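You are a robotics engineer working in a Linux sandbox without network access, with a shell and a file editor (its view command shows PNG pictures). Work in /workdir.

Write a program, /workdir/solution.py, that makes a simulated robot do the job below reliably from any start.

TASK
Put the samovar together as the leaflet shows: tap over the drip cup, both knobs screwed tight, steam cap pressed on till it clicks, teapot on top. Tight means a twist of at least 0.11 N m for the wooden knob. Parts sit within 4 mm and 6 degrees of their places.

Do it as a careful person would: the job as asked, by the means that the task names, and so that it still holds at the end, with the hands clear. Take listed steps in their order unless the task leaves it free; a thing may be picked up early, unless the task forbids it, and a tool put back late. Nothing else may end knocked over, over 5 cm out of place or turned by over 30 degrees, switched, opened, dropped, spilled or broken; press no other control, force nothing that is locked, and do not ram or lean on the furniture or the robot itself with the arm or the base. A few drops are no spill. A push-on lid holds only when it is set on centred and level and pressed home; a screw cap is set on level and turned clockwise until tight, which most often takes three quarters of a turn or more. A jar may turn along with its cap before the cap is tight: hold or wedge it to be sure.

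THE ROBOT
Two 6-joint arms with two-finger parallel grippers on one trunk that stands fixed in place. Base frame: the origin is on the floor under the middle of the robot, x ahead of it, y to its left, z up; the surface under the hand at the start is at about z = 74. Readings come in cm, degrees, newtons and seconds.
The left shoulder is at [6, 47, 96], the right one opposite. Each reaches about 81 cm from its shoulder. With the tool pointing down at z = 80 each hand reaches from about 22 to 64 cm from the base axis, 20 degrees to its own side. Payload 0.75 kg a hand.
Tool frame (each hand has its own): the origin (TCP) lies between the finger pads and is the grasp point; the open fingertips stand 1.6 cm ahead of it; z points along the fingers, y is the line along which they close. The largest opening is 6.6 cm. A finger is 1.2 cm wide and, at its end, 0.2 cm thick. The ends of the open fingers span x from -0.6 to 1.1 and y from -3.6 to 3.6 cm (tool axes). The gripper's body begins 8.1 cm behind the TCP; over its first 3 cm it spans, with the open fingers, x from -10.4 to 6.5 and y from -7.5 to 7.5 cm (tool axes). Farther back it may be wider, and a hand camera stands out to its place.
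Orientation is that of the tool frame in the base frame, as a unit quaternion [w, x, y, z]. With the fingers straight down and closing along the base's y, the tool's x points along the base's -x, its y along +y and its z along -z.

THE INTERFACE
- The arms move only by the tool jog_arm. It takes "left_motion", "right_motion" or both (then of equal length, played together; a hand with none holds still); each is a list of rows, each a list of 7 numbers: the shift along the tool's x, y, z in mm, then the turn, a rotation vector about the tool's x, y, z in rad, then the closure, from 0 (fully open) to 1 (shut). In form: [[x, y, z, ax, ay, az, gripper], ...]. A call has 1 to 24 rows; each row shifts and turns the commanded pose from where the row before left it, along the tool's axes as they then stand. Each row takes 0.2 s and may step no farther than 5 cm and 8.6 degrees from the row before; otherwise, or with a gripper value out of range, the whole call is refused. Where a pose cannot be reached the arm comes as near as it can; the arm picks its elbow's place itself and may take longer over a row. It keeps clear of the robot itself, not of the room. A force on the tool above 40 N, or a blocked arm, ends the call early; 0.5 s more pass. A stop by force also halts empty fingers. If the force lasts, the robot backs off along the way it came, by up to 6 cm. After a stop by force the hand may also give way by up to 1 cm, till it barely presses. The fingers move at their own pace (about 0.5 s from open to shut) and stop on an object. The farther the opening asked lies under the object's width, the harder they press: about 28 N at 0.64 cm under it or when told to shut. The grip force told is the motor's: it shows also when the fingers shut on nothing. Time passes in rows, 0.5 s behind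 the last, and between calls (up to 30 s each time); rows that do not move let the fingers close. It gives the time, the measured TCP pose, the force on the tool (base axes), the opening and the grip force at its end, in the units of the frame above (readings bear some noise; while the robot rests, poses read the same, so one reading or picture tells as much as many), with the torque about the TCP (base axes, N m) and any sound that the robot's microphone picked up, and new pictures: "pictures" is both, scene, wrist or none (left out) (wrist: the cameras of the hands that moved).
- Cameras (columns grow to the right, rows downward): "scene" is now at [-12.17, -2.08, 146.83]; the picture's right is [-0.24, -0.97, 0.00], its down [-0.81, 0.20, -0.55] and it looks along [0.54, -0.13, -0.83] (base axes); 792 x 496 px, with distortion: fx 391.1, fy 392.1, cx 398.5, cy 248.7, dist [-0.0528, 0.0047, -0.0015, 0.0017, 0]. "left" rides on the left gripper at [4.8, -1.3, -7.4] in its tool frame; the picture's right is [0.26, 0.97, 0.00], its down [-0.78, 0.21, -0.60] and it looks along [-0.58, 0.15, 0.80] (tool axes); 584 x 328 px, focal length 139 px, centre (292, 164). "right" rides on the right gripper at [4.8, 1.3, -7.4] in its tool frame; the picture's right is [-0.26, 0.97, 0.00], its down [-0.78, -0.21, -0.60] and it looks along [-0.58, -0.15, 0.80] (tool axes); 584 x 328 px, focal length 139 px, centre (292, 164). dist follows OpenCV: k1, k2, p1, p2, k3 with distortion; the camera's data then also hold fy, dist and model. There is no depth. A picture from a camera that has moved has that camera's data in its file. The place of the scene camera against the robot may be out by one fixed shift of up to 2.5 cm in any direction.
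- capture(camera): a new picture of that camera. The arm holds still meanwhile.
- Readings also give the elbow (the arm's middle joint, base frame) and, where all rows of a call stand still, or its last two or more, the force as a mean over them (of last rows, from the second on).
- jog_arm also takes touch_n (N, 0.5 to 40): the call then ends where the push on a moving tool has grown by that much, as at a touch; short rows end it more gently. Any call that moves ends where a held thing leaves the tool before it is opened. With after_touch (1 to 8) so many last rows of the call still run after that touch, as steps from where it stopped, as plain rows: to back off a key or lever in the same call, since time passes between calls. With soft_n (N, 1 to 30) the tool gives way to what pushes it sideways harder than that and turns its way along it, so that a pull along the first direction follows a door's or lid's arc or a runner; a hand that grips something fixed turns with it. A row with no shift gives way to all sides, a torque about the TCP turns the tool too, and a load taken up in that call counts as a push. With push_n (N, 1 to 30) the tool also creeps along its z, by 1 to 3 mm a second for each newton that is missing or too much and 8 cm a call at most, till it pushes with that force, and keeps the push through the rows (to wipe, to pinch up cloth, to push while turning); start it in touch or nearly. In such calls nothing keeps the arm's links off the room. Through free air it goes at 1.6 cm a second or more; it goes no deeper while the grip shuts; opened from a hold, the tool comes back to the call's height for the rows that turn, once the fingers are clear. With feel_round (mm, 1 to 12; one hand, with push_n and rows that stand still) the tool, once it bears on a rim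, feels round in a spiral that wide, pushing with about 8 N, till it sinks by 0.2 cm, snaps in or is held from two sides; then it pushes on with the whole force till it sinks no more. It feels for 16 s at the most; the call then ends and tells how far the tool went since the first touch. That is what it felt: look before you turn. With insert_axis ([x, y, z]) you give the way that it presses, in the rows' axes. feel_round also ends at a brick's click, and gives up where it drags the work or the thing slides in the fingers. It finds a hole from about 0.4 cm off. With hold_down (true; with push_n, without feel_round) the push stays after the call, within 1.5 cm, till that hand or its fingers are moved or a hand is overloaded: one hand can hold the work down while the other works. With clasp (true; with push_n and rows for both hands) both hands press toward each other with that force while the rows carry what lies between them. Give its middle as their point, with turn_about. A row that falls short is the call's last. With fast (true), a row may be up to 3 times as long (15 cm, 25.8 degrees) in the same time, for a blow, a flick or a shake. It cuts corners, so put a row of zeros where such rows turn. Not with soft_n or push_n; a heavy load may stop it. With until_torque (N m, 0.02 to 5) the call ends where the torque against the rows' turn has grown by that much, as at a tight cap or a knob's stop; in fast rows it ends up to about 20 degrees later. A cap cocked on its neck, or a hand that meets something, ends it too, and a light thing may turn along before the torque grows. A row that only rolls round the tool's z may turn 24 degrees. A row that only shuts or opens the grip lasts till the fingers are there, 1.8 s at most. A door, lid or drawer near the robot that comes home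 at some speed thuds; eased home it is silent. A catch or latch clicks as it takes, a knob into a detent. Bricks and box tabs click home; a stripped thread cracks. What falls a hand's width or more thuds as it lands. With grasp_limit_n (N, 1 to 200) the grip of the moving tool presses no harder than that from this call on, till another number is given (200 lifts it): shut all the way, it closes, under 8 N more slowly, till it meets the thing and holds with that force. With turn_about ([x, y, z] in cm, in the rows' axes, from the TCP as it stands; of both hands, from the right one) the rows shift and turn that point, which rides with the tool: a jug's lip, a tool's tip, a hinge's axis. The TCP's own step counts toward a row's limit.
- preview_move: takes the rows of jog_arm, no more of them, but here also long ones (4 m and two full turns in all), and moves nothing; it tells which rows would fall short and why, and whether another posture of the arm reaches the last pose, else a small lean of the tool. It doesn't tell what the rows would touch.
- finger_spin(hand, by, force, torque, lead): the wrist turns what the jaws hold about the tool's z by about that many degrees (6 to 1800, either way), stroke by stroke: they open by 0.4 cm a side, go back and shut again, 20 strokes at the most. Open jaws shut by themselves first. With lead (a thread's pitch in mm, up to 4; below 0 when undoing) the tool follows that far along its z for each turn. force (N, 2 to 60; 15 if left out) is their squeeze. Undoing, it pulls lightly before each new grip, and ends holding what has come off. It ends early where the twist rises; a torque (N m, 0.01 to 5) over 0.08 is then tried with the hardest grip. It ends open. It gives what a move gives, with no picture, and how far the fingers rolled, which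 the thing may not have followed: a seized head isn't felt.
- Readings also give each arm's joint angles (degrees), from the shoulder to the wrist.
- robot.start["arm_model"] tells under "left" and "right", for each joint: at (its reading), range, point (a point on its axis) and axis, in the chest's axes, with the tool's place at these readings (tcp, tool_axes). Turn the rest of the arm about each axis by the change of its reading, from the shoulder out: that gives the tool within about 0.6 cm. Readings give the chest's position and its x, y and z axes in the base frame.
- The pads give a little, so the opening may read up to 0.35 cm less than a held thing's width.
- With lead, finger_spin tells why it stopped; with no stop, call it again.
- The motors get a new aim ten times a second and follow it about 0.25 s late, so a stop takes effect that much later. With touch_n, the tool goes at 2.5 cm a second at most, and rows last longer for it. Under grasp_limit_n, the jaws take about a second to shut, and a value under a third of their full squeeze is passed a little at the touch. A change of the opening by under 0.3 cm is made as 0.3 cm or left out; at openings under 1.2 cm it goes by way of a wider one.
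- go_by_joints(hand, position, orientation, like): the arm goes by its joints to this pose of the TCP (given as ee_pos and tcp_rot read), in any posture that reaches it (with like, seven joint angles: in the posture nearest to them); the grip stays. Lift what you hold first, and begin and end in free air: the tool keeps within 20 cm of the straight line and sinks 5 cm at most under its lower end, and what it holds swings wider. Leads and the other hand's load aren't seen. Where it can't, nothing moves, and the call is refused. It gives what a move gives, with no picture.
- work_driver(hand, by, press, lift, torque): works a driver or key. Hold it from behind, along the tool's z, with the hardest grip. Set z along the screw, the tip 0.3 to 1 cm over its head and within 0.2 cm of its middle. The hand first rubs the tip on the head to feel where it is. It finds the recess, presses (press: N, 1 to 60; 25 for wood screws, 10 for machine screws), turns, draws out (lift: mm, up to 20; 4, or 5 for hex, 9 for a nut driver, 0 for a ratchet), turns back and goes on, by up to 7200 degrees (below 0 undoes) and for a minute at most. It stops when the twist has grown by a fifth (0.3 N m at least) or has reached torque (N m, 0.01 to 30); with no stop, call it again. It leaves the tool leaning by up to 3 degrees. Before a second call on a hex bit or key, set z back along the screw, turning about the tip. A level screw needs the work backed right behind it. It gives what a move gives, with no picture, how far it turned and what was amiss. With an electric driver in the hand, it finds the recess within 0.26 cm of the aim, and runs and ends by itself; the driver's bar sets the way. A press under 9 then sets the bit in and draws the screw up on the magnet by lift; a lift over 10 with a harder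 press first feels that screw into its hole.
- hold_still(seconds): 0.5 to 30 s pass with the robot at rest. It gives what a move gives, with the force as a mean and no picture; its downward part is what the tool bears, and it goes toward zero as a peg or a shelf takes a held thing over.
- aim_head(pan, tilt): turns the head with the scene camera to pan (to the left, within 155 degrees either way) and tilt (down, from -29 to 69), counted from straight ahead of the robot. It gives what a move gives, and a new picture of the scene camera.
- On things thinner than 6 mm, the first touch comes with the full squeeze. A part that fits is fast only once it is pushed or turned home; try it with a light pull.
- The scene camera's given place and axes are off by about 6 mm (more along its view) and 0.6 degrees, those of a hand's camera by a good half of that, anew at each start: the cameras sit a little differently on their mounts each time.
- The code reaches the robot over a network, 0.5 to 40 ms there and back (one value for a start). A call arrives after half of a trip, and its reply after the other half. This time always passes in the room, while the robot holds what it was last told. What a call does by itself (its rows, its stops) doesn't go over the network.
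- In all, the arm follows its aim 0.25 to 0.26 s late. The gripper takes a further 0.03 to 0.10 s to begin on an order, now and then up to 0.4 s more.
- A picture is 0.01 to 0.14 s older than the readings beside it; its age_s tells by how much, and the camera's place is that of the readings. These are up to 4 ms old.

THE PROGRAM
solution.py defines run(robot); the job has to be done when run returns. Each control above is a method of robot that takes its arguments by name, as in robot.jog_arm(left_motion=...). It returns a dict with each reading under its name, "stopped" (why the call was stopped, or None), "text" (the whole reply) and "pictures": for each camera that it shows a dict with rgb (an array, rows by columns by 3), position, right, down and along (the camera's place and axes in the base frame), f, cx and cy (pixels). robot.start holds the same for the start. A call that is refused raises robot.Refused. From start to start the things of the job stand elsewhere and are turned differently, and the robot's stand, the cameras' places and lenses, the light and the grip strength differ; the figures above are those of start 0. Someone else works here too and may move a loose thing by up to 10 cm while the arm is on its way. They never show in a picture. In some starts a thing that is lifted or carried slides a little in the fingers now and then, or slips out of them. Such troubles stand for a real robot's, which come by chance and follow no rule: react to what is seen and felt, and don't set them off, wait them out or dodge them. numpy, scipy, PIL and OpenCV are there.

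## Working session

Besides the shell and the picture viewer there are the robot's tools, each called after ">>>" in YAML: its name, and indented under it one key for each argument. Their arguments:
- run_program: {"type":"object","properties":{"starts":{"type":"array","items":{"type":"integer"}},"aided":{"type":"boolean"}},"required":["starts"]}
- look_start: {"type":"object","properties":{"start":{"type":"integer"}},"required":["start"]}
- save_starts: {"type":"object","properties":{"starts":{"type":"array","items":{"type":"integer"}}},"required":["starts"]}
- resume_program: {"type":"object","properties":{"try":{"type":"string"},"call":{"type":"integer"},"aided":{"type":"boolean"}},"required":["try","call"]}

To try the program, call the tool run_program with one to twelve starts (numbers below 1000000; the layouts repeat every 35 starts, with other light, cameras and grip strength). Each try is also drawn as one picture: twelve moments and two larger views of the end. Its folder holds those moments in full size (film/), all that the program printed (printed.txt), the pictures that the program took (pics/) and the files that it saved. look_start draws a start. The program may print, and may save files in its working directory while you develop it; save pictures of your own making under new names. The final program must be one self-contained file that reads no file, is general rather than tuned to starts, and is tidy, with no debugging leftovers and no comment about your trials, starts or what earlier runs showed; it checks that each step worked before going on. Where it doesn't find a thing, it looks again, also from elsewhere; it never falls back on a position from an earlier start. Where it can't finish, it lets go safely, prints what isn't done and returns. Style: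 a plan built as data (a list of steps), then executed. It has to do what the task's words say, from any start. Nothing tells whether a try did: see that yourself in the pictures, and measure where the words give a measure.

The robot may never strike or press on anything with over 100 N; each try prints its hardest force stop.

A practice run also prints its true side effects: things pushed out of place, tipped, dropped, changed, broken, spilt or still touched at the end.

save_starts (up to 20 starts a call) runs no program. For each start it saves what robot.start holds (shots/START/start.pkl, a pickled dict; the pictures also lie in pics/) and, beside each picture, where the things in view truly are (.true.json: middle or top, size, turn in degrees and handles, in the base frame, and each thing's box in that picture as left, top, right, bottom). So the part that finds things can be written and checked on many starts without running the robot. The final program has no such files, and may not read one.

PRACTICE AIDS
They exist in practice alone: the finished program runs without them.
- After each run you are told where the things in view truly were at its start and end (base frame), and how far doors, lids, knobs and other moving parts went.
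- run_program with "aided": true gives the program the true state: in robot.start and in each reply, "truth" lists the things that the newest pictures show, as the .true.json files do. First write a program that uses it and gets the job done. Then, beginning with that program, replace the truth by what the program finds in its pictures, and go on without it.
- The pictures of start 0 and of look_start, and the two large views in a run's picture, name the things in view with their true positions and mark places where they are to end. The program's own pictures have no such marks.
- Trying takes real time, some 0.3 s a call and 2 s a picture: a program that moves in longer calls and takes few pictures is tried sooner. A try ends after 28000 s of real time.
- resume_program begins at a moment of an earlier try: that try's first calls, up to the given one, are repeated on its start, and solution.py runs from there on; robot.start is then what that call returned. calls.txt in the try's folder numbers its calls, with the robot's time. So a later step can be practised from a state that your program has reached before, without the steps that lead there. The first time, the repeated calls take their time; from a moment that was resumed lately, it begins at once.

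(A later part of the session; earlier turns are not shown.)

```bash
cd /workdir/dev; cat src/70_arm.py src/90_hands.py
```

```text
# ---------------------------------------------------------------- arm

SAG = np.array([0, -.1, -.5, -.1, .17, 0])  # degrees by which each joint rests off its aim
FRICTION = np.array([.15, .23, .3, .2, .15, .2])  # degrees by which it trails its aim
SAG_PER_TORQUE = np.array([0, .19, .29, .5, .3, 0])
FRICTION_PER_TORQUE = np.array([0, .09, .02, 0, 0, 0])
HEAVY = 4.5  # N of load from which the arm goes slowly, and bears no more while it slides a thing
BEARING = 14.  # N of upward force that tell of a touch, whatever the friction
JUMP = np.array([.07, .1, .12, .16, .14, .12])  # scatter of the place where a joint sticks again


class Trouble(Exception):
    """Something went wrong that a new try may mend."""


class Arm:
    """Moves one arm, making up for the sag and the friction of its joints."""

    def __init__(self, hand, call, belief):
        self.hand, self.call, self.belief = hand, call, belief
        self.closure = self.load = self.upthrust = 0.
        self.lose_aim()

    @property
    def joints(self):
        return self.belief.joints[self.hand]

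    @property
    def tool(self):
        return self.belief.pose(self.hand)

    def aims_for(self, wanted, ways=0):
        """The aims that bring the joints to these readings from the sides given, or hold them there."""
        strain = torques(self.hand, wanted, self.load)
        friction = np.diff(self.lags, axis=0)[0] / 2 + FRICTION_PER_TORQUE * abs(strain)
        return wanted - self.lags.mean(0) - SAG_PER_TORQUE * strain + ways * friction

    def lose_aim(self):
        """After a stop the commanded pose is known only roughly, and the lags learnt on the way may be wrong."""
        self.aim, self.adrift = self.joints, True
        self.lags = np.array([SAG - FRICTION, SAG + FRICTION])

    def jump(self, joints):
        """Command these joints outright; only for free air."""
        tool = chain(self.hand, joints)[-1]
        self.call('go_by_joints', hand=self.hand, position=tool[:3, 3].tolist(),
                  orientation=np.roll(Rotation.from_matrix(tool[:3, :3]).as_quat(), 1).tolist(),
                  like=np.insert(joints * READING_SIGNS[self.hand], 2, 0).tolist())
        self.aim, self.adrift = joints, False

    def send(self, aims, **options):
        """Play one row for each set of joint aims, or several where that is too far for one."""
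        aims = np.vstack([self.aim, np.clip(aims, *END_STOPS)])
        counts = 1 + (row_counts(self.hand, aims) / 1.2 * np.diff(aims, axis=0)[:, :5].any(1)).astype(int)
        aims = np.vstack([np.linspace(start, end, count + 1)[1:] for start, end, count in zip(aims, aims[1:], counts)])
        for piece in np.array_split(aims, np.ceil(len(aims) / 24)):
            tools = chain(self.hand, np.vstack([self.aim, piece]))[-1]
            steps = inv(tools[:-1]) @ tools[1:]
            rows = np.c_[steps[:, :3, 3] * 10, Rotation.from_matrix(steps[:, :3, :3]).as_rotvec(), [self.closure] * len(steps)]
            reply = self.call('jog_arm', **{self.hand + '_motion': rows.tolist()}, **options)
            self.aim, self.upthrust = piece[-1], reply.get(self.hand + '_mean force', reply[self.hand + '_contact_force'])[2]
            if reply['stopped']:
                self.lose_aim()
                raise Trouble(f"the {self.hand} arm was stopped: {reply['stopped']}")
        return reply

    def follow(self, wanted, moving=None, free=True):
        """Pass through these joint readings, a row each. In free air the lags are learnt from the outcome."""
        steps = np.diff(np.vstack([self.joints, wanted]), axis=0)
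        way = abs(steps).sum(0)
        ways = np.sign(steps) * (way > .1 if moving is None else moving)
        aims = self.aims_for(wanted, ways)
        self.send(np.vstack([aims, aims[-1]]))
        if free:
            miss = np.clip(self.joints - wanted[-1], -2, 2) * .7
            self.lags += miss * np.array([ways[-1] > 0, ways[-1] < 0]) + miss * (way > 3) * np.array([ways[-1] < 0, ways[-1] > 0])
            band = np.clip(np.diff(self.lags, axis=0)[0] / 2, .3 * FRICTION, 2 * FRICTION + .3)
            self.lags = np.where(ways[-1] > 0, self.lags[0] + band, self.lags[1] - band) + np.array([-band, band])

    def travel(self, stretches):
        """Pass along rows of joint readings, easing in and out of each."""
        if self.adrift:
            self.jump(self.aim)
        for stretch in stretches:
            gone = np.r_[0, row_counts(self.hand, stretch).cumsum()]
            rows = int(gone[-1] * (3 if self.load > HEAVY else 1.5)) + 2
            pieces = rows // 24 + 1
            for piece in range(pieces):
                marks = gone[-1] * (piece + eased(min(rows // pieces + 1, 23))) / pieces
                self.follow(np.array([np.interp(marks, gone, angles) for angles in stretch.T]).T)

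    def glide(self, tool, pace=.8, free=True):
        """Go straight to a true pose nearby, by about pace cm a row."""
        start, step = self.tool, between(self.tool, tool)
        rows = min(int(max(norm(step[:3]), 15 * norm(step[3:])) / pace) + 1, 23)
        wanted = np.array([self.belief.readings_for(self.hand, nudge(start, step * share)) for share in eased(rows)])
        if abs(np.diff(np.vstack([self.joints, wanted]), axis=0)).max() > 12:
            raise Trouble('a straight move would swing the arm')
        self.follow(wanted, free=free)

    def settle(self, tool, point=(0, 0, 0), across=.08, up=.15, tries=12):
        """Inch on till a point of the tool's frame lies where this pose puts it, stirring few joints each time."""
        weights = 1 / np.r_[across, across, up, np.radians([.7] * 3)]
        for _ in range(tries):
            miss = between(self.tool @ shift(point), tool @ shift(point)) * weights
            if max(norm(miss[:2]), abs(miss[2]), norm(miss[3:])) < 1 or self.upthrust > BEARING:
                return
            slopes = self.belief.slopes(self.hand, (self.tool @ shift(point))[:3, 3])
            slopes = slopes[:, self.belief.slots[self.hand]][:, LASTING] * weights[:, None]
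            choices = []
            for moving in np.array(list(itertools.product((0, 1), repeat=6))[1:]):
                used = slopes * moving
                change = np.linalg.solve(used.T @ used + .3 * np.eye(6), used.T @ miss)
                choices.append((norm(used @ change - miss) ** 2 + .5 * norm(used * JUMP) ** 2, change, moving))
            _, change, moving = min(choices, key=lambda choice: choice[0])
            before = self.joints  #dev
            self.follow(self.joints[None] + change, moving)
            say('      inch', miss / weights * [1, 1, 1, 57, 57, 57], 'want', change, 'got', self.joints - before)  #dev

    def before_dip(self, tool, height):
        """The pose about so high over this one from which a dip leads to it."""
        slopes = jacobian(chain(self.hand, solve(self.hand, tool)))[:, 1]
        return nudge(tool, slopes * height / slopes[2])

    def dip(self, drop, resistance=6.):
        """Sink by the shoulder alone, which strays least. False: the hand met resistance (N) before that."""
        start, aim = self.tool[2, 3], self.aims_for(self.joints, np.eye(6)[1])
        asked, forces, behind = 0., [], []
        while start - self.tool[2, 3] < drop:
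            asked += .2
            self.send(np.array([self.lowered(aim, asked)] * 3))
            forces.append(self.upthrust)
            behind.append(asked - start + self.tool[2, 3])
            say(f'      dip {asked:.1f} {start - self.tool[2, 3]:.2f} F {forces[-1]}')  #dev
            if len(forces) > 2 and forces[-1] - np.median(forces[:-2]) > resistance and behind[-1] > behind[-3] + .2 or behind[-1] > 1.6:
                return False
        return True

    def lowered(self, aim, drop):
        """These aims with the shoulder's changed so that the tool sinks by drop."""
        return aim - np.eye(6)[1] * drop / jacobian(chain(self.hand, self.joints))[2, 1]

    def roll(self, angle, others=None, **options):
        """Turn the last joint alone; where other aims are given for the rest, these are taken up with its first few degrees."""
        if others is not None:
            self.send(np.r_[others, np.clip(angle, self.aim[5] - 6, self.aim[5] + 6)][None])
        rows = int(np.ceil(abs(angle - self.aim[5]) / 23 - 1e-6))
        if rows:
            self.send(np.linspace(self.aim, np.r_[self.aim[:5], angle], rows + 1)[1:], **options)

    def bear(self, load, joints=None):
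        """Change smoothly to bearing this load, where the arm is or at the given readings."""
        self.load = load
        aim = self.aims_for(self.joints if joints is None else joints)
        rows = min(int(norm((aim - self.aim) * JOINT_SWEEP) / .7) + 1, 22)
        self.send(np.vstack([np.linspace(self.aim, aim, rows + 1)[1:], aim, aim]))

    def set_fingers(self, opening, **options):
        """Open or shut the fingers; returns the opening that they reach."""
        self.closure = float(np.clip(1 - opening / WIDEST, 0, 1))
        return self.send(np.array([self.aim] * 3), **options)[self.hand + '_width']


def row_counts(hand, joints):
    """How many rows it takes at a good pace from each set of joint angles to the next."""
    steps = strides(chain(hand, joints)[-1])
    return np.maximum(norm(steps[:, :3], axis=1) / 3.6, norm(steps[:, 3:], axis=1) / .1)


def eased(count):
    shares = np.arange(1, count + 1) / count
    return shares * shares * (3 - 2 * shares)
# ---------------------------------------------------------------- handling

ON_TABLE, HELD_BY = spread(50, .03, .2, 500), spread(.2, 50, 500, 500)
RELEASE_HEIGHTS = {'drop': .35, 'rest': .25, 'centre': .25, 'stand': -.15}  # cm over the seat
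STROKE = 170.  # degrees that the wrist rolls either way
FREE_TURN, MOST_TURN = 1950, 2900  # degrees
RISING, TIGHT = .04, .155  # N m beyond the wrist's friction
LEAN_PER_TWIST = 1.8  # cm for a N m
SCREW_PUSH = .25  # cm by which the hand aims under the knob while it turns it
HARDEST_PRESS = 28.  # N
UNPRESSED = .3  # cm that a cap stands over its seat before it snaps on
SHUT = .12  # cm of opening under which the fingers are empty


class Worker(Planner):
    """Picks parts up, carries them and sets them down, looking before each touch."""

    def __init__(self, robot):
        super().__init__(robot)
        self.held = None

    def forget(self, name):
        """Give up what is believed of a part, so that it is searched for anew; one that bears others stays under them."""
        if not self.belief.riders(name):
            self.belief.hang(name, None)
            self.known = [other for other in self.known if other != name]

    def rest_on_seat(self, name):
        """Take it as known that a part is down on its seat, however it is turned."""
        step = STEPS[name]
        seat = raised(self.seat(name), THREAD * (step.finish == 'screw'))
        seat = seat @ turn(Z, turn_from(seat, self.belief.pose(name)))
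        self.belief.pin(name, step.onto, seat, spread(50 if step.finish == 'centre' else .15, .05, 1, 500))

    def lose(self, name):
        """A part has left the fingers: it lies in its seat if it was just over that, else who knows where."""
        step = STEPS[name]
        offset = (self.belief.pose(name) - self.seat(name))[:3, 3] if step.onto in self.done else np.full(3, np.inf)
        if norm(offset[:2]) < 1.5 and offset[2] < step.depth + 1:
            self.belief.hang(name, step.onto)
            self.belief.loosen(name, spread(.4, 3, 5, 3))
            self.rest_on_seat(name)
        else:
            self.belief.hang(name, None)
            self.forget(name)

    def confirm(self, hand, name):
        """Look whether a part that has left the fingers lies where it is believed; in doubt, with the head too."""
        if self.look(hand, name) is False and not self.belief.riders(name):
            say('UNCONFIRMED', name)  #dev
            if not self.overlook(name):
                self.forget(name)
                raise Trouble(f'the {name} is not where it was left')

    def check(self, hand, name):
        """Look, and insist that a part on the table is about where it was believed."""
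        before = self.belief.pose(name)
        if not self.look(hand, name) and not self.belief.parents[name]:
            self.forget(name)
            raise Trouble(f'the {name} does not show where it was')
        moved = between(before, self.belief.pose(name))
        if norm(moved[:2]) > 2 or norm(moved[3:]) > .2:
            raise Trouble(f'the {name} has moved')

    def grasp(self, name, leg):
        arm, grips, belief = self.arms[leg.hand], leg.grips, self.belief

        def tool(height=0.):
            return raised(belief.pose(name) @ leg.grip, height)

        if self.missing():
            raise Trouble('lost sight of ' + ', '.join(self.missing()))
        arm.set_fingers(grips.opening)
        self.go(leg.hand, belief.readings_for(leg.hand, tool(grips.rise + 1)))
        self.check(leg.hand, name)
        arm.glide(tool(grips.rise - 2))
        self.check(leg.hand, name)
        arm.settle(tool(grips.rise - 2), PAD, across=.13, up=.3)
        arm.glide(tool(.1))
        arm.settle(tool(), PAD, across=.15, tries=6)
        say('  pick', name, leg.hand, 'miss', between(arm.tool, tool()), arm.joints, true_gap(self, name))  #dev
        arm.bear(0)
        self.handled.add(name)
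        arm.set_fingers(max(grips.width, 1.3))
        width = arm.set_fingers(0)
        say('  width', width)  #dev
        if not max(grips.width - .6, SHUT) < width < grips.width + 1:
            self.forget(name)
            raise Trouble(f'the fingers missed the {name}')
        belief.hang(name, leg.hand)
        belief.loosen(name, spread(.15, .1, 1.5, 1.5))

    def drag(self, name, leg):
        """Turn a part on its seat, or slide it on the table, bearing some of its weight."""
        arm, belief, under = self.arms[leg.hand], self.belief, self.belief.parents[name]
        place = inv(belief.pose(under)) @ leg.goal
        self.grasp(name, leg)
        leg = leg._replace(goal=belief.pose(under) @ place)
        arm.bear(min(leg.grips.load, 2 if under else HEAVY))
        for share in (0, .8, .5):
            behind = (arm.aim - arm.aims_for(arm.joints)) * [1, 0, 0, 1, 0, 1] * share
            step = between(belief.pose(name), leg.goal)
            count = int(max(norm(step[:2]), 15 * abs(step[5])) / .6) + 2
            poses = slid(belief.pose(name), leg.goal, np.arange(1, count + 1) / count) @ inv(belief.offsets[name])
            for piece in np.array_split(poses, count // 12 + 1):
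                arm.send(arm.aims_for(np.array([belief.readings_for(leg.hand, pose) for pose in piece])) + behind)
                say('  drag', between(leg.goal, belief.pose(name)) * [1, 1, 1, 57, 57, 57], self.reply[leg.hand + '_width'], self.reply[leg.hand + '_contact_force'])  #dev
        belief.loosen(name, spread(.1, .1, 1, 2) if under else spread(.4, .2, 1, 6))
        if under == 'urn':
            belief.loosen(under, spread(.05, .02, .2, 6))
        self.let_go(name, leg, under)
        if under:
            self.rest_on_seat(name)
        self.look(leg.hand, name)
        say('  dragged', between(leg.goal, belief.pose(name)) * [1, 1, 1, 57, 57, 57], true_gap(self, name))  #dev

    def lift(self, name, leg):
        arm, belief = self.arms[leg.hand], self.belief
        lifted = raised(arm.tool, 3)
        belief.loads[leg.hand] = leg.grips.load
        arm.bear(leg.grips.load)
        for _ in range(3):
            if arm.tool[2, 3] < lifted[2, 3] - .7:
                arm.glide(lifted)
        self.held = name, leg
        point = apply(belief.pose(name) @ leg.grip, PAD[None])[0]
        belief.gauge(name, leg.hand, point, arm.tool[:3, 1], (arm.tool[:3, 3] - point) @ arm.tool[:3, 1], .04)
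        if PARTS[name].turns != ANY_TURN:
            squared = belief.turn_doubt(name, leg.hand) < (20 if PARTS[name].shape is KEY else 4.5)
            belief.loosen(name, spin(belief.pose(name), 20 if squared else 8))
            if squared:
                belief.align(name, leg.hand, arm.tool @ inv(leg.grip), .8)
        self.watch(leg.hand, name, 0)
        say('  in hand', between(inv(leg.grip), belief.offsets[name]) * [1, 1, 1, 57, 57, 57], true_gap(self, name))  #dev

    def fasten(self, name):
        """Take it as known that a part is fixed on its seat."""
        self.held = None
        self.belief.enter(name, shift(STEPS[name].seat), spread(.02, .04, .2, .1), STEPS[name].onto)

    def screw(self, name, leg, free_turn):
        """Turn a knob on its stud: by whole strokes for free_turn degrees, then little by little till it is tight.

        Each new grip is centred on the stud. The twist would turn the lid along, so the hand leans the other way as it grows.
        """
        arm, lid = self.arms[leg.hand], self.belief.pose(STEPS[name].onto)
        self.fasten(name)
        self.belief.loosen(STEPS[name].onto, spread(.1, .02, .2, 20))
        self.belief.loosen('urn', spread(.05, .02, .2, 4))
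        arm.bear(0)
        toward = inv(jacobian(chain(leg.hand, arm.joints)))[:5, :3]
        against = unit(np.cross(Z, arm.tool[:3, 3] - lid[:3, 3]))
        stud = np.r_[arm.tool[:2, 3], min(arm.tool[2, 3], (self.seat(name) @ leg.grip)[2, 3] + THREAD - .2)]
        easy, turned, twists, twist = arm.aim[:5], 0, [], 0
        while twist < TIGHT:
            if turned > MOST_TURN:
                self.belief.hang(name, leg.hand)
                self.held = name, leg
                raise Trouble(f'the {name} does not get tight')
            if arm.aim[5] > STROKE - (60 if twist > RISING else 5):
                arm.send(np.r_[easy, arm.aim[5] - 7 * twist][None])
                place = arm.tool[:3, 3] if twist > RISING else stud - Z * PITCH * turned / 360
                arm.set_fingers(leg.grips.width + 1)
                arm.roll(-STROKE)
                say('  sprang', arm.tool[:3, 3] - place)  #dev
                easy = easy + .7 * toward @ (place - arm.tool[:3, 3])
                arm.settle(shift(place - arm.tool[:3, 3]) @ arm.tool, across=.17, up=.3)
                if arm.set_fingers(0) < leg.grips.width - .6:
                    self.forget(name)
                    raise Trouble(f'the {name} has come off its stud')
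            step = min(STROKE - arm.aim[5], 3 if twist > RISING else max(free_turn - turned, 6))
            pushing = easy + toward @ (against * LEAN_PER_TWIST * twist * (twist > RISING) - Z * SCREW_PUSH)
            if step > 6:
                arm.roll(arm.aim[5] + step, pushing, until_torque=2 * TIGHT)
            else:
                arm.roll(arm.aim[5] + step, pushing)
            turned += step
            easy = easy + toward @ against * ((stud - arm.tool[:3, 3]) @ against) * min(step / 60, .4)
            twists.append(self.reply[leg.hand + '_wrist_torque'][2])
            twist = np.mean(twists[-3:]) - min(np.median(twists), .05)
            if twist > RISING or step > 6: say(f'  TURN {turned:.0f} {twists[-1]} {twist:.3f}', self.reply[leg.hand + '_contact_force'], arm.tool[:3, 3] - self.belief.pose(name)[:3, 3], self.reply[leg.hand + '_width'])  #dev
        self.fastened.append(name)

    def press(self, name, hand):
        """Push a cap down with the tips of the shut fingers, harder and harder, till a snap is heard."""
        arm, snaps = self.arms[hand], self.snaps
        self.look(hand)
        arm.set_fingers(0)
        tip = np.array([.18 - np.clip(3 * arm.tool[2, 0], -.5, .5), 0, 1.6])
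        top = self.seat(name)[:3, 3] + Z * (PARTS[name].shape.height + UNPRESSED)
        start = arm.before_dip(shift(top - apply(arm.tool, tip[None])[0]) @ arm.tool, .62)
        arm.glide(start)
        arm.settle(start, tip, .1, .2)
        arm.dip(1.5, resistance=4)
        touching = arm.joints
        for push in np.arange(8, 1.6 * HARDEST_PRESS, 2):
            if self.snaps == snaps and arm.upthrust < HARDEST_PRESS:
                arm.bear(-push, touching)
                say('  press', arm.upthrust, arm.tool[2, 3], self.reply[hand + '_contact_force'], apply(arm.tool, tip[None])[0] - top)  #dev
        arm.bear(0, touching)
        arm.glide(raised(arm.tool, 3), free=False)
        arm.set_fingers(PARTS[name].grips[0].opening)
        self.belief.loosen('urn', spread(.05, .02, .2, 2))
        if self.snaps == snaps:
            raise Trouble(f'the {name} does not click')

    def let_go(self, name, leg, onto):
        arm, belief = self.arms[leg.hand], self.belief
        self.held = None
        if belief.parents[name] == leg.hand:
            belief.hang(name, onto)
            belief.loosen(name, spread(.2, .15, 2, 1))
        else:
            belief.pin(name, leg.hand, shift((arm.tool @ inv(leg.grip) - belief.pose(name))[:3, 3]) @ belief.pose(name), HELD_BY)
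        if onto is None:
            belief.pin(name, None, leg.goal, ON_TABLE)
        belief.loads[leg.hand] = 0
        arm.bear(0)
        arm.set_fingers(min(self.reply[leg.hand + '_width'] + 1.1, leg.grips.opening))
        say('  opened', between(belief.pose(name) @ leg.grip, arm.tool) * [1, 1, 1, 57, 57, 57])  #dev
        arm.glide(raised(arm.tool, leg.grips.rise), pace=.5, free=False)

    def deliver(self, name, leg):
        """Take the held part to the leg's end, and leave it there."""
        belief, snaps = self.belief, self.snaps
        step = STEPS[name] if leg.final else Step(name, None, None, 0., 'stand')
        place, thread = inv(belief.pose(step.onto)) @ leg.goal, THREAD * (step.finish == 'screw')
        approach = Approach(self, leg.hand, name, step.onto, raised(place, thread), step.depth - thread)
        self.go(leg.hand, belief.readings_for(leg.hand, approach.tool(step.depth + 2.5)))
        approach.watch(.1)
        if step.finish == 'screw':
            approach.catch_thread()
            self.screw(name, leg, FREE_TURN)
        elif step.finish == 'press':
            approach.insert()
        else:
            approach.set_down(RELEASE_HEIGHTS[step.finish], step.finish == 'centre')
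        say('  down', between(approach.goal, belief.pose(name)) * [1, 1, 1, 57, 57, 57])  #dev
        felt_home = leg.final and name not in self.fastened and approach.height < .5
        self.let_go(name, leg, step.onto)
        if felt_home and PARTS[name].shape.radius < SMALL:
            self.rest_on_seat(name)
        if step.finish == 'press':
            if self.snaps == snaps:
                self.press(name, leg.hand)
            self.fasten(name)
            self.fastened.append(name)
        self.confirm(leg.hand, step.onto if name in self.fastened else name)
        say('  placed', name, between(approach.goal, belief.pose(name)) * [1, 1, 1, 57, 57, 57], true_gap(self, name))  #dev

    def screw_on(self, name, leg):
        """Finish a knob that was left on its stud."""
        self.grasp(name, leg)
        self.screw(name, leg, 0)
        self.let_go(name, leg, STEPS[name].onto)
        self.look(leg.hand, STEPS[name].onto)

    def carry(self, name, leg):
        """Take a part along one leg of its way. A wide one will hide its seat, so that is looked at first."""
        say('LEG', name, leg.hand, f'cost {leg.cost:.1f}', leg.final, self.belief.pose(name)[:3, 3].round(), '->', leg.goal[:3, 3].round(), f'yaw {heading(leg.goal[:3, 0]):.0f} lean {lean(leg.goal):.0f} tilt {180 - lean(leg.goal @ leg.grip):.0f}')  #dev
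        onto = STEPS[name].onto if leg.final else None
        place = inv(self.belief.pose(onto)) @ leg.goal
        if onto and PARTS[name].shape.radius > 6 and not self.belief.parents[name]:
            self.go(leg.hand, self.belief.readings_for(leg.hand, raised(leg.goal @ leg.grip, STEPS[name].depth + 1)))
            self.look(leg.hand)
        if onto and self.foot_astray():
            raise Trouble('the foot has moved')
        self.grasp(name, leg)
        self.lift(name, leg)
        self.deliver(name, leg._replace(goal=self.belief.pose(onto) @ place))

    def recover(self):
        """After trouble: get both hands empty and clear of all things."""
        for hand, arm in self.arms.items():
            name, leg = self.held if self.held and self.held[1].hand == hand else (None, None)
            width, lost = self.reply[hand + '_width'], []
            if name and width < max(leg.grips.width - .6, SHUT):
                name = self.held = None
            if not name:
                lost = [part for part in PARTS if self.belief.parents.get(part) == hand]
                for part in lost:
                    self.lose(part)
                self.belief.loads[hand] = arm.load = 0
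                if arm.closure == 1:
                    arm.set_fingers(min(width + 1.5, WIDEST))
            if clearance(*arm_balls(hand, arm.joints, hand_balls(width)), self.things()) < 2 or arm.adrift:
                arm.glide(raised(arm.tool, 6), free=False)
            if name:
                self.deliver(name, self.leg_aside(name, leg))
            for part in set(lost) & set(self.known):
                self.confirm(hand, part)
```

```bash
cd /workdir/dev; cat src/80_rig.py src/82_survey.py src/95_job.py
```

```text
# ---------------------------------------------------------------- rig

PARKED = {hand: solve(hand, shift(26, SHOULDERS[hand][1], 109) @ DOWN) for hand in HANDS}
MODEL_ERROR = spread(.035, .05, .3, .3)
SLIPPED, PUSHED = spread(.6, .6, 6, 6), spread(2, .03, .2, 8)
SHOWN, FAINT = .45, .35  # the shares of its marks from which a part counts as seen, at once or where no other pose fits better
SMALL = 4.  # the radius under which a picture tells little of a part in the hand or on its seat


class Rig:
    """The robot's arms and cameras, and what they have shown so far."""

    def __init__(self, robot):
        self.robot, self.belief, self.reply = robot, Belief(), robot.start
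        self.known, self.fastened, self.twins, self.handled, self.snaps = [], [], {}, set(), 0
        for hand in HANDS:
            self.belief.read(hand, read_joints(robot.start, hand))
            mount = inv(read_pose(robot.start, hand)) @ Picture(robot.start['pictures'][hand]).pose
            self.belief.enter(hand + ' camera', mount, spread(.3, .35, .25, .25), hand)
        self.arms = {hand: Arm(hand, self.call, self.belief) for hand in HANDS}

    def call(self, control, **arguments):
        try:
            self.reply = getattr(self.robot, control)(**arguments)
        except self.robot.Refused as refusal:
            raise Trouble(f'a move was refused: {refusal}') from None
        self.snaps += any(sound in (self.reply.get('heard') or '') for sound in ('snap', 'click'))
        for hand in HANDS:
            self.belief.read(hand, read_joints(self.reply, hand))
        record(self, control, arguments)  #dev
        return self.reply

    def things(self, without=()):
        return [(PARTS[name].shape, self.belief.pose(name)) for name in self.known if name not in without]

    def play(self, name, slide, swing):
        """The covariance of a held part's slip between the pads, by so many cm and degrees."""
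        pads = self.belief.pose(self.belief.parents[name]) @ shift(PAD)
        x, y, z = pads[:3, :3].T
        swinging = one_way(np.cross(y, self.belief.pose(name)[:3, 3] - pads[:3, 3]), y) * np.radians(swing) ** 2
        return one_way(x * slide, 0, 0, 0) + one_way(z * slide, 0, 0, 0) + swinging

    def picture(self, source):
        """A new picture of the scene camera or of a hand's, with the robot itself masked."""
        shot = self.robot.capture(camera=source)
        record_shot(self, shot)  #dev
        picture = Picture(shot['pictures'][source], self.belief.pose(source + ' camera'))
        picture.camera = source + ' camera'
        if source in HANDS:
            for hull, side in itertools.product(FINGER_HULLS, (1, -1)):
                corners = apply(self.arms[source].tool, (np.array(hull) + Y * self.reply[source + '_width'] / 2) * [1, side, 1])
                cv2.fillConvexPoly(picture.free, cv2.convexHull(np.clip(picture.project(corners), -3e3, 3e3).astype(np.int32)), 0)
            picture.free = cv2.erode(picture.free, np.ones((5, 5)))
            picture.free[285:] = 0
        hide_platform(picture)
        balls = [ball for hand in HANDS if hand != source for ball in zip(*arm_balls(hand, self.arms[hand].joints, hand_balls(WIDEST)))]
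        return covered(picture, [(Shape(0, [], [(0, 0, radius, -radius, radius)]), shift(middle)) for middle, radius in balls])

    def calibrate(self, hand, data):
        """Learn where a hand's camera sits from a picture of its open fingers."""
        picture = Picture(data)
        picture.camera = hand + ' camera'
        self.spot(picture, hand, finger_shape(hand), needed=.6)

    def spot(self, picture, name, shape, starts=None, needed=SHOWN, slack=np.zeros((6, 6))):
        """Fit a thing from the best of starts, or near where it is believed; slack is the covariance of an unnoticed move.

        Returns the share of its marks that show, and learns from the fit if that is over needed. None: it is out of view.
        """
        picture.pose, prior = self.belief.pose(picture.camera), self.belief.pose(name)
        screens = self.things([name])
        count = len(placed_marks(picture, shape, prior, screens)[0])
        if count < 18:
            return None
        doubt = self.belief.relation(name, picture.camera)[1]
        loose = 3 * (doubt + slack) + 4 * MODEL_ERROR
        fits = [refine(picture, shape, start, prior, loose, screens)
                for start in starts or likely_poses(picture, shape, prior, doubt + slack, screens)]
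        pose, information, share, seen = max(fits, key=lambda fit: fit[2] * min(fit[3], count))
        error = MODEL_ERROR + one_way((prior - picture.pose)[:3, 3] * (.003 + .025 / shape.radius), 0, 0, 0)
        if shape is KEY:
            error = error + spin(prior, 5)
        if shape in (URN, LID, TEAPOT) and seen:
            looks, screens, turned, plain = self.find_turn(picture, name, pose, loose)
            if not plain:
                turned, error = pose, error + spin(prior, 50)
            elif abs(turn_from(prior, turned)) > 1.5 + 2.5 * np.degrees(np.sqrt(doubt[5, 5])):
                slack = slack + spin(prior, turn_from(prior, turned))
                loose = 3 * (doubt + slack) + 4 * MODEL_ERROR
            say('    turn', name, plain, f'{turn_from(prior, turned):.1f}')  #dev
            pose, information, share, seen = refine(picture, looks, turned, prior, loose, screens, ROUNDS[2:])
        step = between(prior, pose)
        surprise = step @ inv(loose) @ step
        trace_spot(self, picture, picture.camera, name, shape, screens, pose, step, share, seen, count, surprise, share > needed and seen > .6 * count and surprise < 12)  #dev
        if seen < .6 * count or surprise > 12:
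            return 0.
        if share > needed:
            blur = inv(np.eye(6) + information @ error)
            if slack.any():
                self.belief.loosen(name, slack)
            self.belief.learn(name, picture.camera, blur @ information, blur @ (information + inv(loose)) @ step)
        return share

    def find_turn(self, picture, name, pose, doubt):
        """For a nearly round part: the shape to fit, what may hide it, its pose as best turned, and whether plainly so."""
        shape = PARTS[name].shape
        if shape is not LID:
            return shape, self.things([name]), *best_fitted_turn(picture, shape, pose, self.things([name]))
        knobs = [knob for knob in self.fastened if STEPS[knob].finish == 'screw']
        studs, screens = [STEPS[knob].seat[:2] for knob in knobs], self.things([name, *knobs])
        turned, plain = best_turn(picture, lid_pins(studs), pose, np.clip(80 * np.sqrt(doubt[5, 5]), 16, 50), screens)
        if plain:
            return lid_pins(studs, LID_RINGS.edges), screens, turned, True
        return LID_RINGS, self.things([name]), pose, False

    def weigh_twin(self, picture, name):
        """Gather evidence on whether a part on the table stands as believed or the other way round."""
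        shape, pose = PARTS[name].shape, self.belief.pose(name)
        picture.pose, poses = self.belief.pose(picture.camera), [pose, swung(shape, pose, 180)]
        if shape is LID:
            poses[1] = best_turn(picture, lid_pins(), poses[1], 165, self.things([name]))[0]
        fits = [refine(picture, shape, start, start, spread(.5, .1, 1, 3), self.things([name]))[2:] for start in poses]
        if max(share for share, _ in fits) > .45:
            self.twins[name] += evidence(*fits[0]) - evidence(*fits[1])
            say('    twin', name, self.twins[name])  #dev
        if self.twins[name] < 0:
            self.belief.enter(name, poses[1], spread(.5, .03, .2, 4))
            self.twins[name] *= -1
        if self.twins[name] > 40:
            del self.twins[name]

    def find(self, picture, name, middle=(50, 0), span=66):
        """Search a picture for a part on the table, and take it up into the belief."""
        part, picture.pose = PARTS[name], self.belief.pose(picture.camera)
        self.known = [other for other in self.known if other != name]
        say('   find', name)  #dev
        rests = part.rests + part.falls * (name in self.handled)
        found = locate(covered(picture, self.things([name, *self.belief.riders(name)])), tones(picture), part, rests, middle, span)
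        if found:
            fitted, resting = found
            faceless = part.turns == ANY_TURN and lean(resting) < 45
            self.belief.enter(name, resting, spread(2, .03, .2, .1 if faceless else 8))
            self.known = [other for other in PARTS if other in self.known or other == name]
            self.spot(picture, name, part.shape, [fitted], needed=.3)
            if part.turns == ONE_WAY or lean(resting) > 45:
                self.twins[name] = 0.
                self.weigh_twin(picture, name)
        return bool(found)

    def gone(self, picture, name, share):
        """Whether a part on the table is plainly not where it was believed."""
        shape, pose, others = PARTS[name].shape, self.belief.pose(name), self.things([name])
        if shape is FOOT and share < .1 and 'urn' not in self.belief.riders(name):
            if len(placed_marks(picture, shape, pose, others)[0]) > 60:
                return True
        return share <= SHOWN and vanished(covered(picture, others), tones(picture), shape, pose)

    def study(self, picture):
        """Learn from all parts in a picture; tells for each the share of its marks that show where it was believed."""
        eye, zoom = picture.pose[:3, 3], picture.focal[0] / 139
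        reach = {name: norm(self.belief.pose(name)[:3, 3] - eye) / zoom for name in self.known}
        order = sorted(self.known, key=lambda name: reach[name] / PARTS[name].shape.radius ** .5)
        shares = {name: self.spot(picture, name, PARTS[name].shape) for name in order if reach[name] < 25 + 5 * PARTS[name].shape.radius}
        for name, share in shares.items():
            if share is None or self.belief.parents[name]:
                continue
            if self.gone(picture, name, share):
                say('VANISHED', name)  #dev
                shares[name] = float(self.find(picture, name, self.belief.pose(name)[:2, 3], 14))
            elif name in self.twins:
                self.weigh_twin(picture, name)
        return shares

    def look(self, source, name=None):
        """Learn from a new picture; tells whether the named part shows where it was believed or nearby. None: it is out of view."""
        picture = self.picture(source)
        share = self.study(picture).get(name)
        if share is None:
            return None
        if share > SHOWN or name not in self.known:
            return bool(share > SHOWN)
        shape, parent = PARTS[name].shape, self.belief.parents[name]
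        if parent in HANDS:
            moved = self.spot_slipped(picture, name, share)
        elif parent and shape.radius < SMALL and share > FAINT:
            return True
        else:
            moved = (self.spot(picture, name, shape, needed=.55, slack=SLIPPED if parent else PUSHED) or 0) > .55
        if moved or shape.radius > SMALL and (self.spot(picture, name, shape, needed=FAINT) or 0) > FAINT:
            return True
        return not parent and self.find(picture, name, self.belief.pose(name)[:2, 3], 14)

    def spot_slipped(self, picture, name, share):
        """Whether a held part shows better than by this share once it is taken to have slid or swung between the pads."""
        shape, pose, pads = PARTS[name].shape, self.belief.pose(name), self.belief.pose(self.belief.parents[name]) @ shift(PAD)
        slides = np.array([shift(x, 0, z) for x, z in itertools.product((-.5, 0, .5), repeat=2)])
        guesses, needed = [(shape, slides, .4, 2)], .58
        if shape is CAP:
            guesses += [(CAP_BEFORE_BRASS, slides[[4]], .1, 1), (CAP_BEFORE_BRASS, slides, .4, 2)]
        if shape.radius > SMALL:
            guesses, needed = [(shape, np.vstack([slides, turn(Y, range(-32, 33, 4))]), .4, 16)], max(share + .08, .4)
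        return any((self.spot(picture, name, looks, list(pads @ slips @ inv(pads) @ pose), needed, self.play(name, slide, swing)) or 0) > needed
                   for looks, slips, slide, swing in guesses)

    def watch(self, hand, name, creep):
        """Look at a held part, which may have crept by about so much in the fingers. False: a big one does not show."""
        self.belief.loosen(name, self.play(name, creep, 10 * creep))
        return self.look(hand, name) is not False or PARTS[name].shape.radius < SMALL or bool(self.look('scene', name))
# ---------------------------------------------------------------- survey

# Places of the tool, pointing down, and the headings in which the left hand looks from them; the right one
# takes their mirror images. The second lot serves only while a part is missing.
VANTAGES = [[(31, 22, 100, -90), (40, 32, 101, 0)], [(32, 16, 100, 90), (50, 22, 102, -100), (44, 20, 102, 120), (28, 4, 101, 0)]]
RESTING_ARM = Shape(50, [], [(0, 0, 17, 0, 50)])


class Surveyor(Rig):
    """Moves the arms through free air, and finds the parts and the table's edges."""

    def __init__(self, robot):
        super().__init__(robot)
        self.table = np.zeros((0, 2))

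    def missing(self):
        return [name for name in PARTS if name not in self.known and name != 'leaflet']

    def park(self, hand):
        if abs(self.arms[hand].joints - PARKED[hand]).max() > 5:
            self.go_alone(hand, PARKED[hand])

    def overlook(self, name=None):
        """Look with the head, with both arms out of its view."""
        for hand in HANDS:
            self.park(hand)
        return self.look('scene', name)

    def go(self, hand, joints):
        """Bring an arm to these readings on a clear path, with the other arm parked."""
        other = HANDS[hand == 'left']
        self.park(other)
        self.go_alone(hand, joints, [(RESTING_ARM, shift(20, SHOULDERS[other][1], 100))])

    def go_alone(self, hand, joints, extra=()):
        arm, balls, errors = self.arms[hand], hand_balls(self.reply[hand + '_width']), self.belief.flaws[hand][LASTING]
        held = [name for name in self.belief.riders(hand) if name in self.known]
        for name in held:
            own = shape_balls(PARTS[name].shape)
            balls = np.vstack([balls, np.c_[apply(inv(arm.tool) @ self.belief.pose(name), own[:, :3]), own[:, 3]]])
        route = Route(hand, arm.joints + errors, joints + errors, balls, arm.load, self.things(held) + list(extra))
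        way = held and route.safe_way(lambda tools: self.risk(held[0], tools)) or route.short_way()
        if not way:
            raise Trouble(f'no clear path for the {hand} arm')
        arm.travel([stretch - errors for stretch in way])

    def table_margins(self, points):
        """How far inside the table's edges, and ahead of the platform, each set of points lies."""
        margins = points[..., 0].min(-1) - PLATFORM_FRONT
        for corner, (x, y) in zip(self.table, unit(np.roll(self.table, -1, 0) - self.table)):
            margins = np.minimum(margins, (points @ [-y, x, 0]).min(-1) - corner @ [-y, x])
        return margins

    def risk(self, name, tools):
        """How bad a fall of the held part would be from each tool pose: from high up, near the table's edge, onto something."""
        shape, places = PARTS[name].shape, (tools @ self.belief.offsets[name])[..., None, :3, 3]
        heights = (places[..., 0, 2] - TABLE).clip(0)
        onto_things = clearance(places * [1, 1, 0] + Z * (TABLE + 2), np.array([min(shape.radius, 8)]), self.things([name]), False) < 1
        return 1 + heights / 4 + 8 * np.exp(-self.table_margins(places).clip(-5) / (4 + heights / 3)) + 2 * onto_things

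    def wake(self):
        """Bring the arms out of the head's view, and turn it to the table."""
        for hand in HANDS:
            self.calibrate(hand, self.robot.start['pictures'][hand])
            self.arms[hand].jump(PARKED[hand])
        head = Picture(self.call('aim_head', pan=0, tilt=50)['pictures']['scene'])
        self.belief.enter('scene camera', head.pose, spread(1.3, 1.3, .6, .6))

    def note_leaflet(self, picture):
        picture.pose = self.belief.pose(picture.camera)
        pose = locate_leaflet(picture, tones(picture))
        if pose is not None:
            self.belief.enter('leaflet', pose, spread(1, .1, .1, 2))
            self.known = ['leaflet'] + [name for name in self.known if name != 'leaflet']

    def note_table(self, picture, reach):
        picture.pose = self.belief.pose(picture.camera)
        points = np.vstack([self.table, table_points(picture, tones(picture), reach)])
        self.table = cv2.convexHull(points.astype(np.float32))[:, 0].astype(float)

    def scan(self, picture):
        self.study(picture)
        for name in self.missing():
            self.find(picture, name)

    def survey(self):
        """Look with the head, then with the hands, till every part is found."""
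        first = not len(self.table)
        for hand in HANDS:
            self.park(hand)
        pictures = [self.picture('scene')]
        if first:
            self.note_leaflet(pictures[0])
        self.scan(pictures[0])
        for places, hand in itertools.product(VANTAGES, HANDS):
            side = np.sign(SHOULDERS[hand][1])
            for x, y, z, yaw in places:
                joints = solve(hand, shift(x, y * side, z) @ turn(Z, yaw * side) @ DOWN)
                wanted = self.missing() or first and places is VANTAGES[0]
                if wanted and clearance(*arm_balls(hand, joints, hand_balls(WIDEST)), self.things()) > 3:
                    self.go(hand, joints)
                    pictures.append(self.picture(hand))
                    self.scan(pictures[-1])
                    self.note_table(pictures[-1], 1.7)
        if first:
            self.note_leaflet(pictures[0])
            self.note_table(pictures[0], 2.1)
        if self.missing():
            raise Trouble('not found: ' + ', '.join(self.missing()))
# ---------------------------------------------------------------- the job

TRIES = 10
ELBOW_ROOM = Shape(20, [], [(0, 0, 13, 0, 20)])


class Builder(Worker):
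    """Carries out the steps of the plan."""

    def unblock(self, name, plan, keep_clear, depth):
        """Move aside a part that leaves plan no room for this one. False: there is none."""
        other = self.blocker(name, plan) if depth < 2 else None
        if other:
            self.stage(other, keep_clear + [(ELBOW_ROOM, shift(self.belief.pose(name)[:2, 3], TABLE))], depth + 1)
        return bool(other)

    def stage(self, name, keep_clear, depth=0, insist=True):
        """Move a part till it can be taken straight to its seat when its turn comes; returns that last leg."""
        def plan(without=()):
            return self.next_leg(name, without, keep_clear)

        for _ in range(6):
            leg = plan()
            if leg.final or np.isinf(leg.cost) and not insist:
                return leg
            if np.isfinite(leg.cost):
                self.carry(name, leg)
            elif not np.allclose(self.lifting_place(name), self.belief.pose(name)):
                self.slide(name, self.lifting_place(name), keep_clear, depth)
            elif not self.unblock(name, plan, keep_clear, depth):
                break
        raise Trouble(f'no way leads the {name} to its seat')

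    def stage_all(self, name, path, keep_clear):
        """Clear a part's path, and make sure that it will put no other part out of reach."""
        for other in self.loose():
            pose = self.belief.pose(other)
            if other not in (name, 'foot'):
                in_the_way = gaps_to(name, path, [(PARTS[other].shape, pose)]).min() < 1.2
                self.stage(other, keep_clear, insist=in_the_way or name != 'foot')

    def slide(self, name, goal, keep_clear=(), depth=0):
        def plan(without=()):
            return self.slide_leg(name, goal, without)

        path = slid(self.belief.pose(name), goal, np.linspace(0, 1, 16))
        keep_clear = list(keep_clear) + [(PARTS[name].shape, pose) for pose in path]
        if depth == 0:
            self.stage_all(name, path, keep_clear)
        for _ in range(4):
            leg = plan()
            if np.isfinite(leg.cost):
                say('SLIDE', name, leg.hand, f'cost {leg.cost:.1f}', leg.final, self.belief.pose(name)[:3, 3], f'yaw {heading(self.belief.pose(name)[:3, 0]):.0f} ->', leg.goal[:3, 3], f'yaw {heading(leg.goal[:3, 0]):.0f} tilt {180 - lean(leg.goal @ leg.grip):.0f}')  #dev
                return self.drag(name, leg)
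            if not self.unblock(name, plan, keep_clear, depth):
                break
        raise Trouble(f'no room to take hold of the {name}')

    def set_up(self, name):
        """Slide the foot till it stands where both hands can build on it."""
        for _ in range(7):
            if not self.choose_site():
                return self.done.append(name)
            self.slide(name, self.site)
        raise Trouble(f'the {name} does not follow')

    def bring(self, name):
        if name in self.twins and PARTS[name].turns == ONE_WAY:
            self.overlook()
        if name == 'urn':
            self.stage_all(name, self.seat(name)[None], [])
        on_its_stud = STEPS[name].finish == 'screw' and self.belief.parents[name] == STEPS[name].onto
        (self.screw_on if on_its_stud else self.carry)(name, self.stage(name, []))

    def seated(self, name, strictness):
        """Whether a part is down on its seat, however it is turned."""
        step = STEPS[name]
        if self.belief.parents[name] != step.onto or step.finish in ('screw', 'press'):
            return name in self.fastened
        unsure = PARTS[name].turns == ONE_WAY and self.belief.turn_doubt(name, step.onto) > 1.3
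        say('  yaw doubt', name, self.belief.turn_doubt(name, step.onto))  #dev
        if step.finish == 'centre' or unsure:
            self.overlook()
        offset = inv(self.seat(name)) @ self.belief.pose(name)
        say('  misfit', name, between(np.eye(4), offset) * [1, 1, 1, 57, 57, 57], true_gap(self, name))  #dev
        room = .4 * max(strictness, .7) if step.finish == 'centre' else 1.2
        if (offset[2, 3] > .45 or lean(offset) > 4.5 or norm(offset[:2, 3]) > room) and not self.belief.riders(name):
            return False
        self.rest_on_seat(name)
        return True

    def turned(self, name):
        """A part's turn against the samovar, whose heading lies between those of its foot and its urn."""
        part, urn = (turn_from(self.belief.pose('foot'), self.belief.pose(each)) for each in (name, 'urn'))
        return part - .67 * urn * ('urn' in self.done)

    def askew(self, name):
        """By how many degrees a seated part is turned from how it ought to be."""
        turns = PARTS[name].turns
        return 0 if turns == ANY_TURN else min(wrap(self.turned(name) - np.array(turns)), key=abs)

    def put(self, name):
        """Bring a part to its seat, and set it right there, to within a share of what the task allows. False: it was so."""
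        self.done = [other for other in self.done if other != name]
        for count, strictness in enumerate((.5, .5, .65, .8, 1)):
            if not self.seated(name, strictness):
                self.bring(name)
            elif abs(self.askew(name)) > 6 * strictness:
                self.slide(name, self.belief.pose(name) @ turn(Z, -self.askew(name)), depth=2)
            else:
                if PARTS[name].turns == ANY_TURN:
                    self.belief.offsets[name] = self.belief.offsets[name] @ turn(Z, -self.turned(name))
                self.done.append(name)
                return count > 0
        raise Trouble(f'the {name} does not sit well')

    def do(self, step):
        if self.missing():
            self.survey()
        if self.foot_astray():
            self.done.remove('foot')
        if 'foot' not in self.done:
            self.set_up('foot')
        if step.onto:
            self.put(step.part)
        for _ in range(4):
            if not any([self.put(name) for name in step.disturbs]):
                return
        raise Trouble('setting one part right keeps turning another')

    def attempt(self, step):
        """Carry out a step, mending what goes wrong on the way. False: it can't be done."""
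        for tries in range(TRIES):
            try:
                if tries:
                    self.recover()
                if tries % 3 == 2:
                    self.overlook()
                checkpoint(self, step)  #dev
                self.do(step)
                return True
            except Trouble as trouble:
                say('TROUBLE', trouble)  #dev
                print(f'{step.part}: {trouble}')
        return False

    def withdraw(self):
        """End with both hands empty and parked; what can't be put aside is lowered till it touches, and let go."""
        for tries in range(TRIES):
            try:
                if self.held and tries > 2:
                    (name, leg), self.held = self.held, None
                    self.arms[leg.hand].dip(self.belief.pose(name)[2, 3] - TABLE)
                self.recover()
                for hand in HANDS:
                    self.park(hand)
                return
            except Trouble as trouble:
                print(f'withdrawing: {trouble}')


def run(robot):
    builder = Builder(robot)
    builder.wake()
    for step in PLAN:
        if not builder.attempt(step):
            break
    builder.withdraw()
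    undone = builder.loose()
    print('Not done: ' + ', '.join(undone) if undone else 'The samovar is put together.')
```

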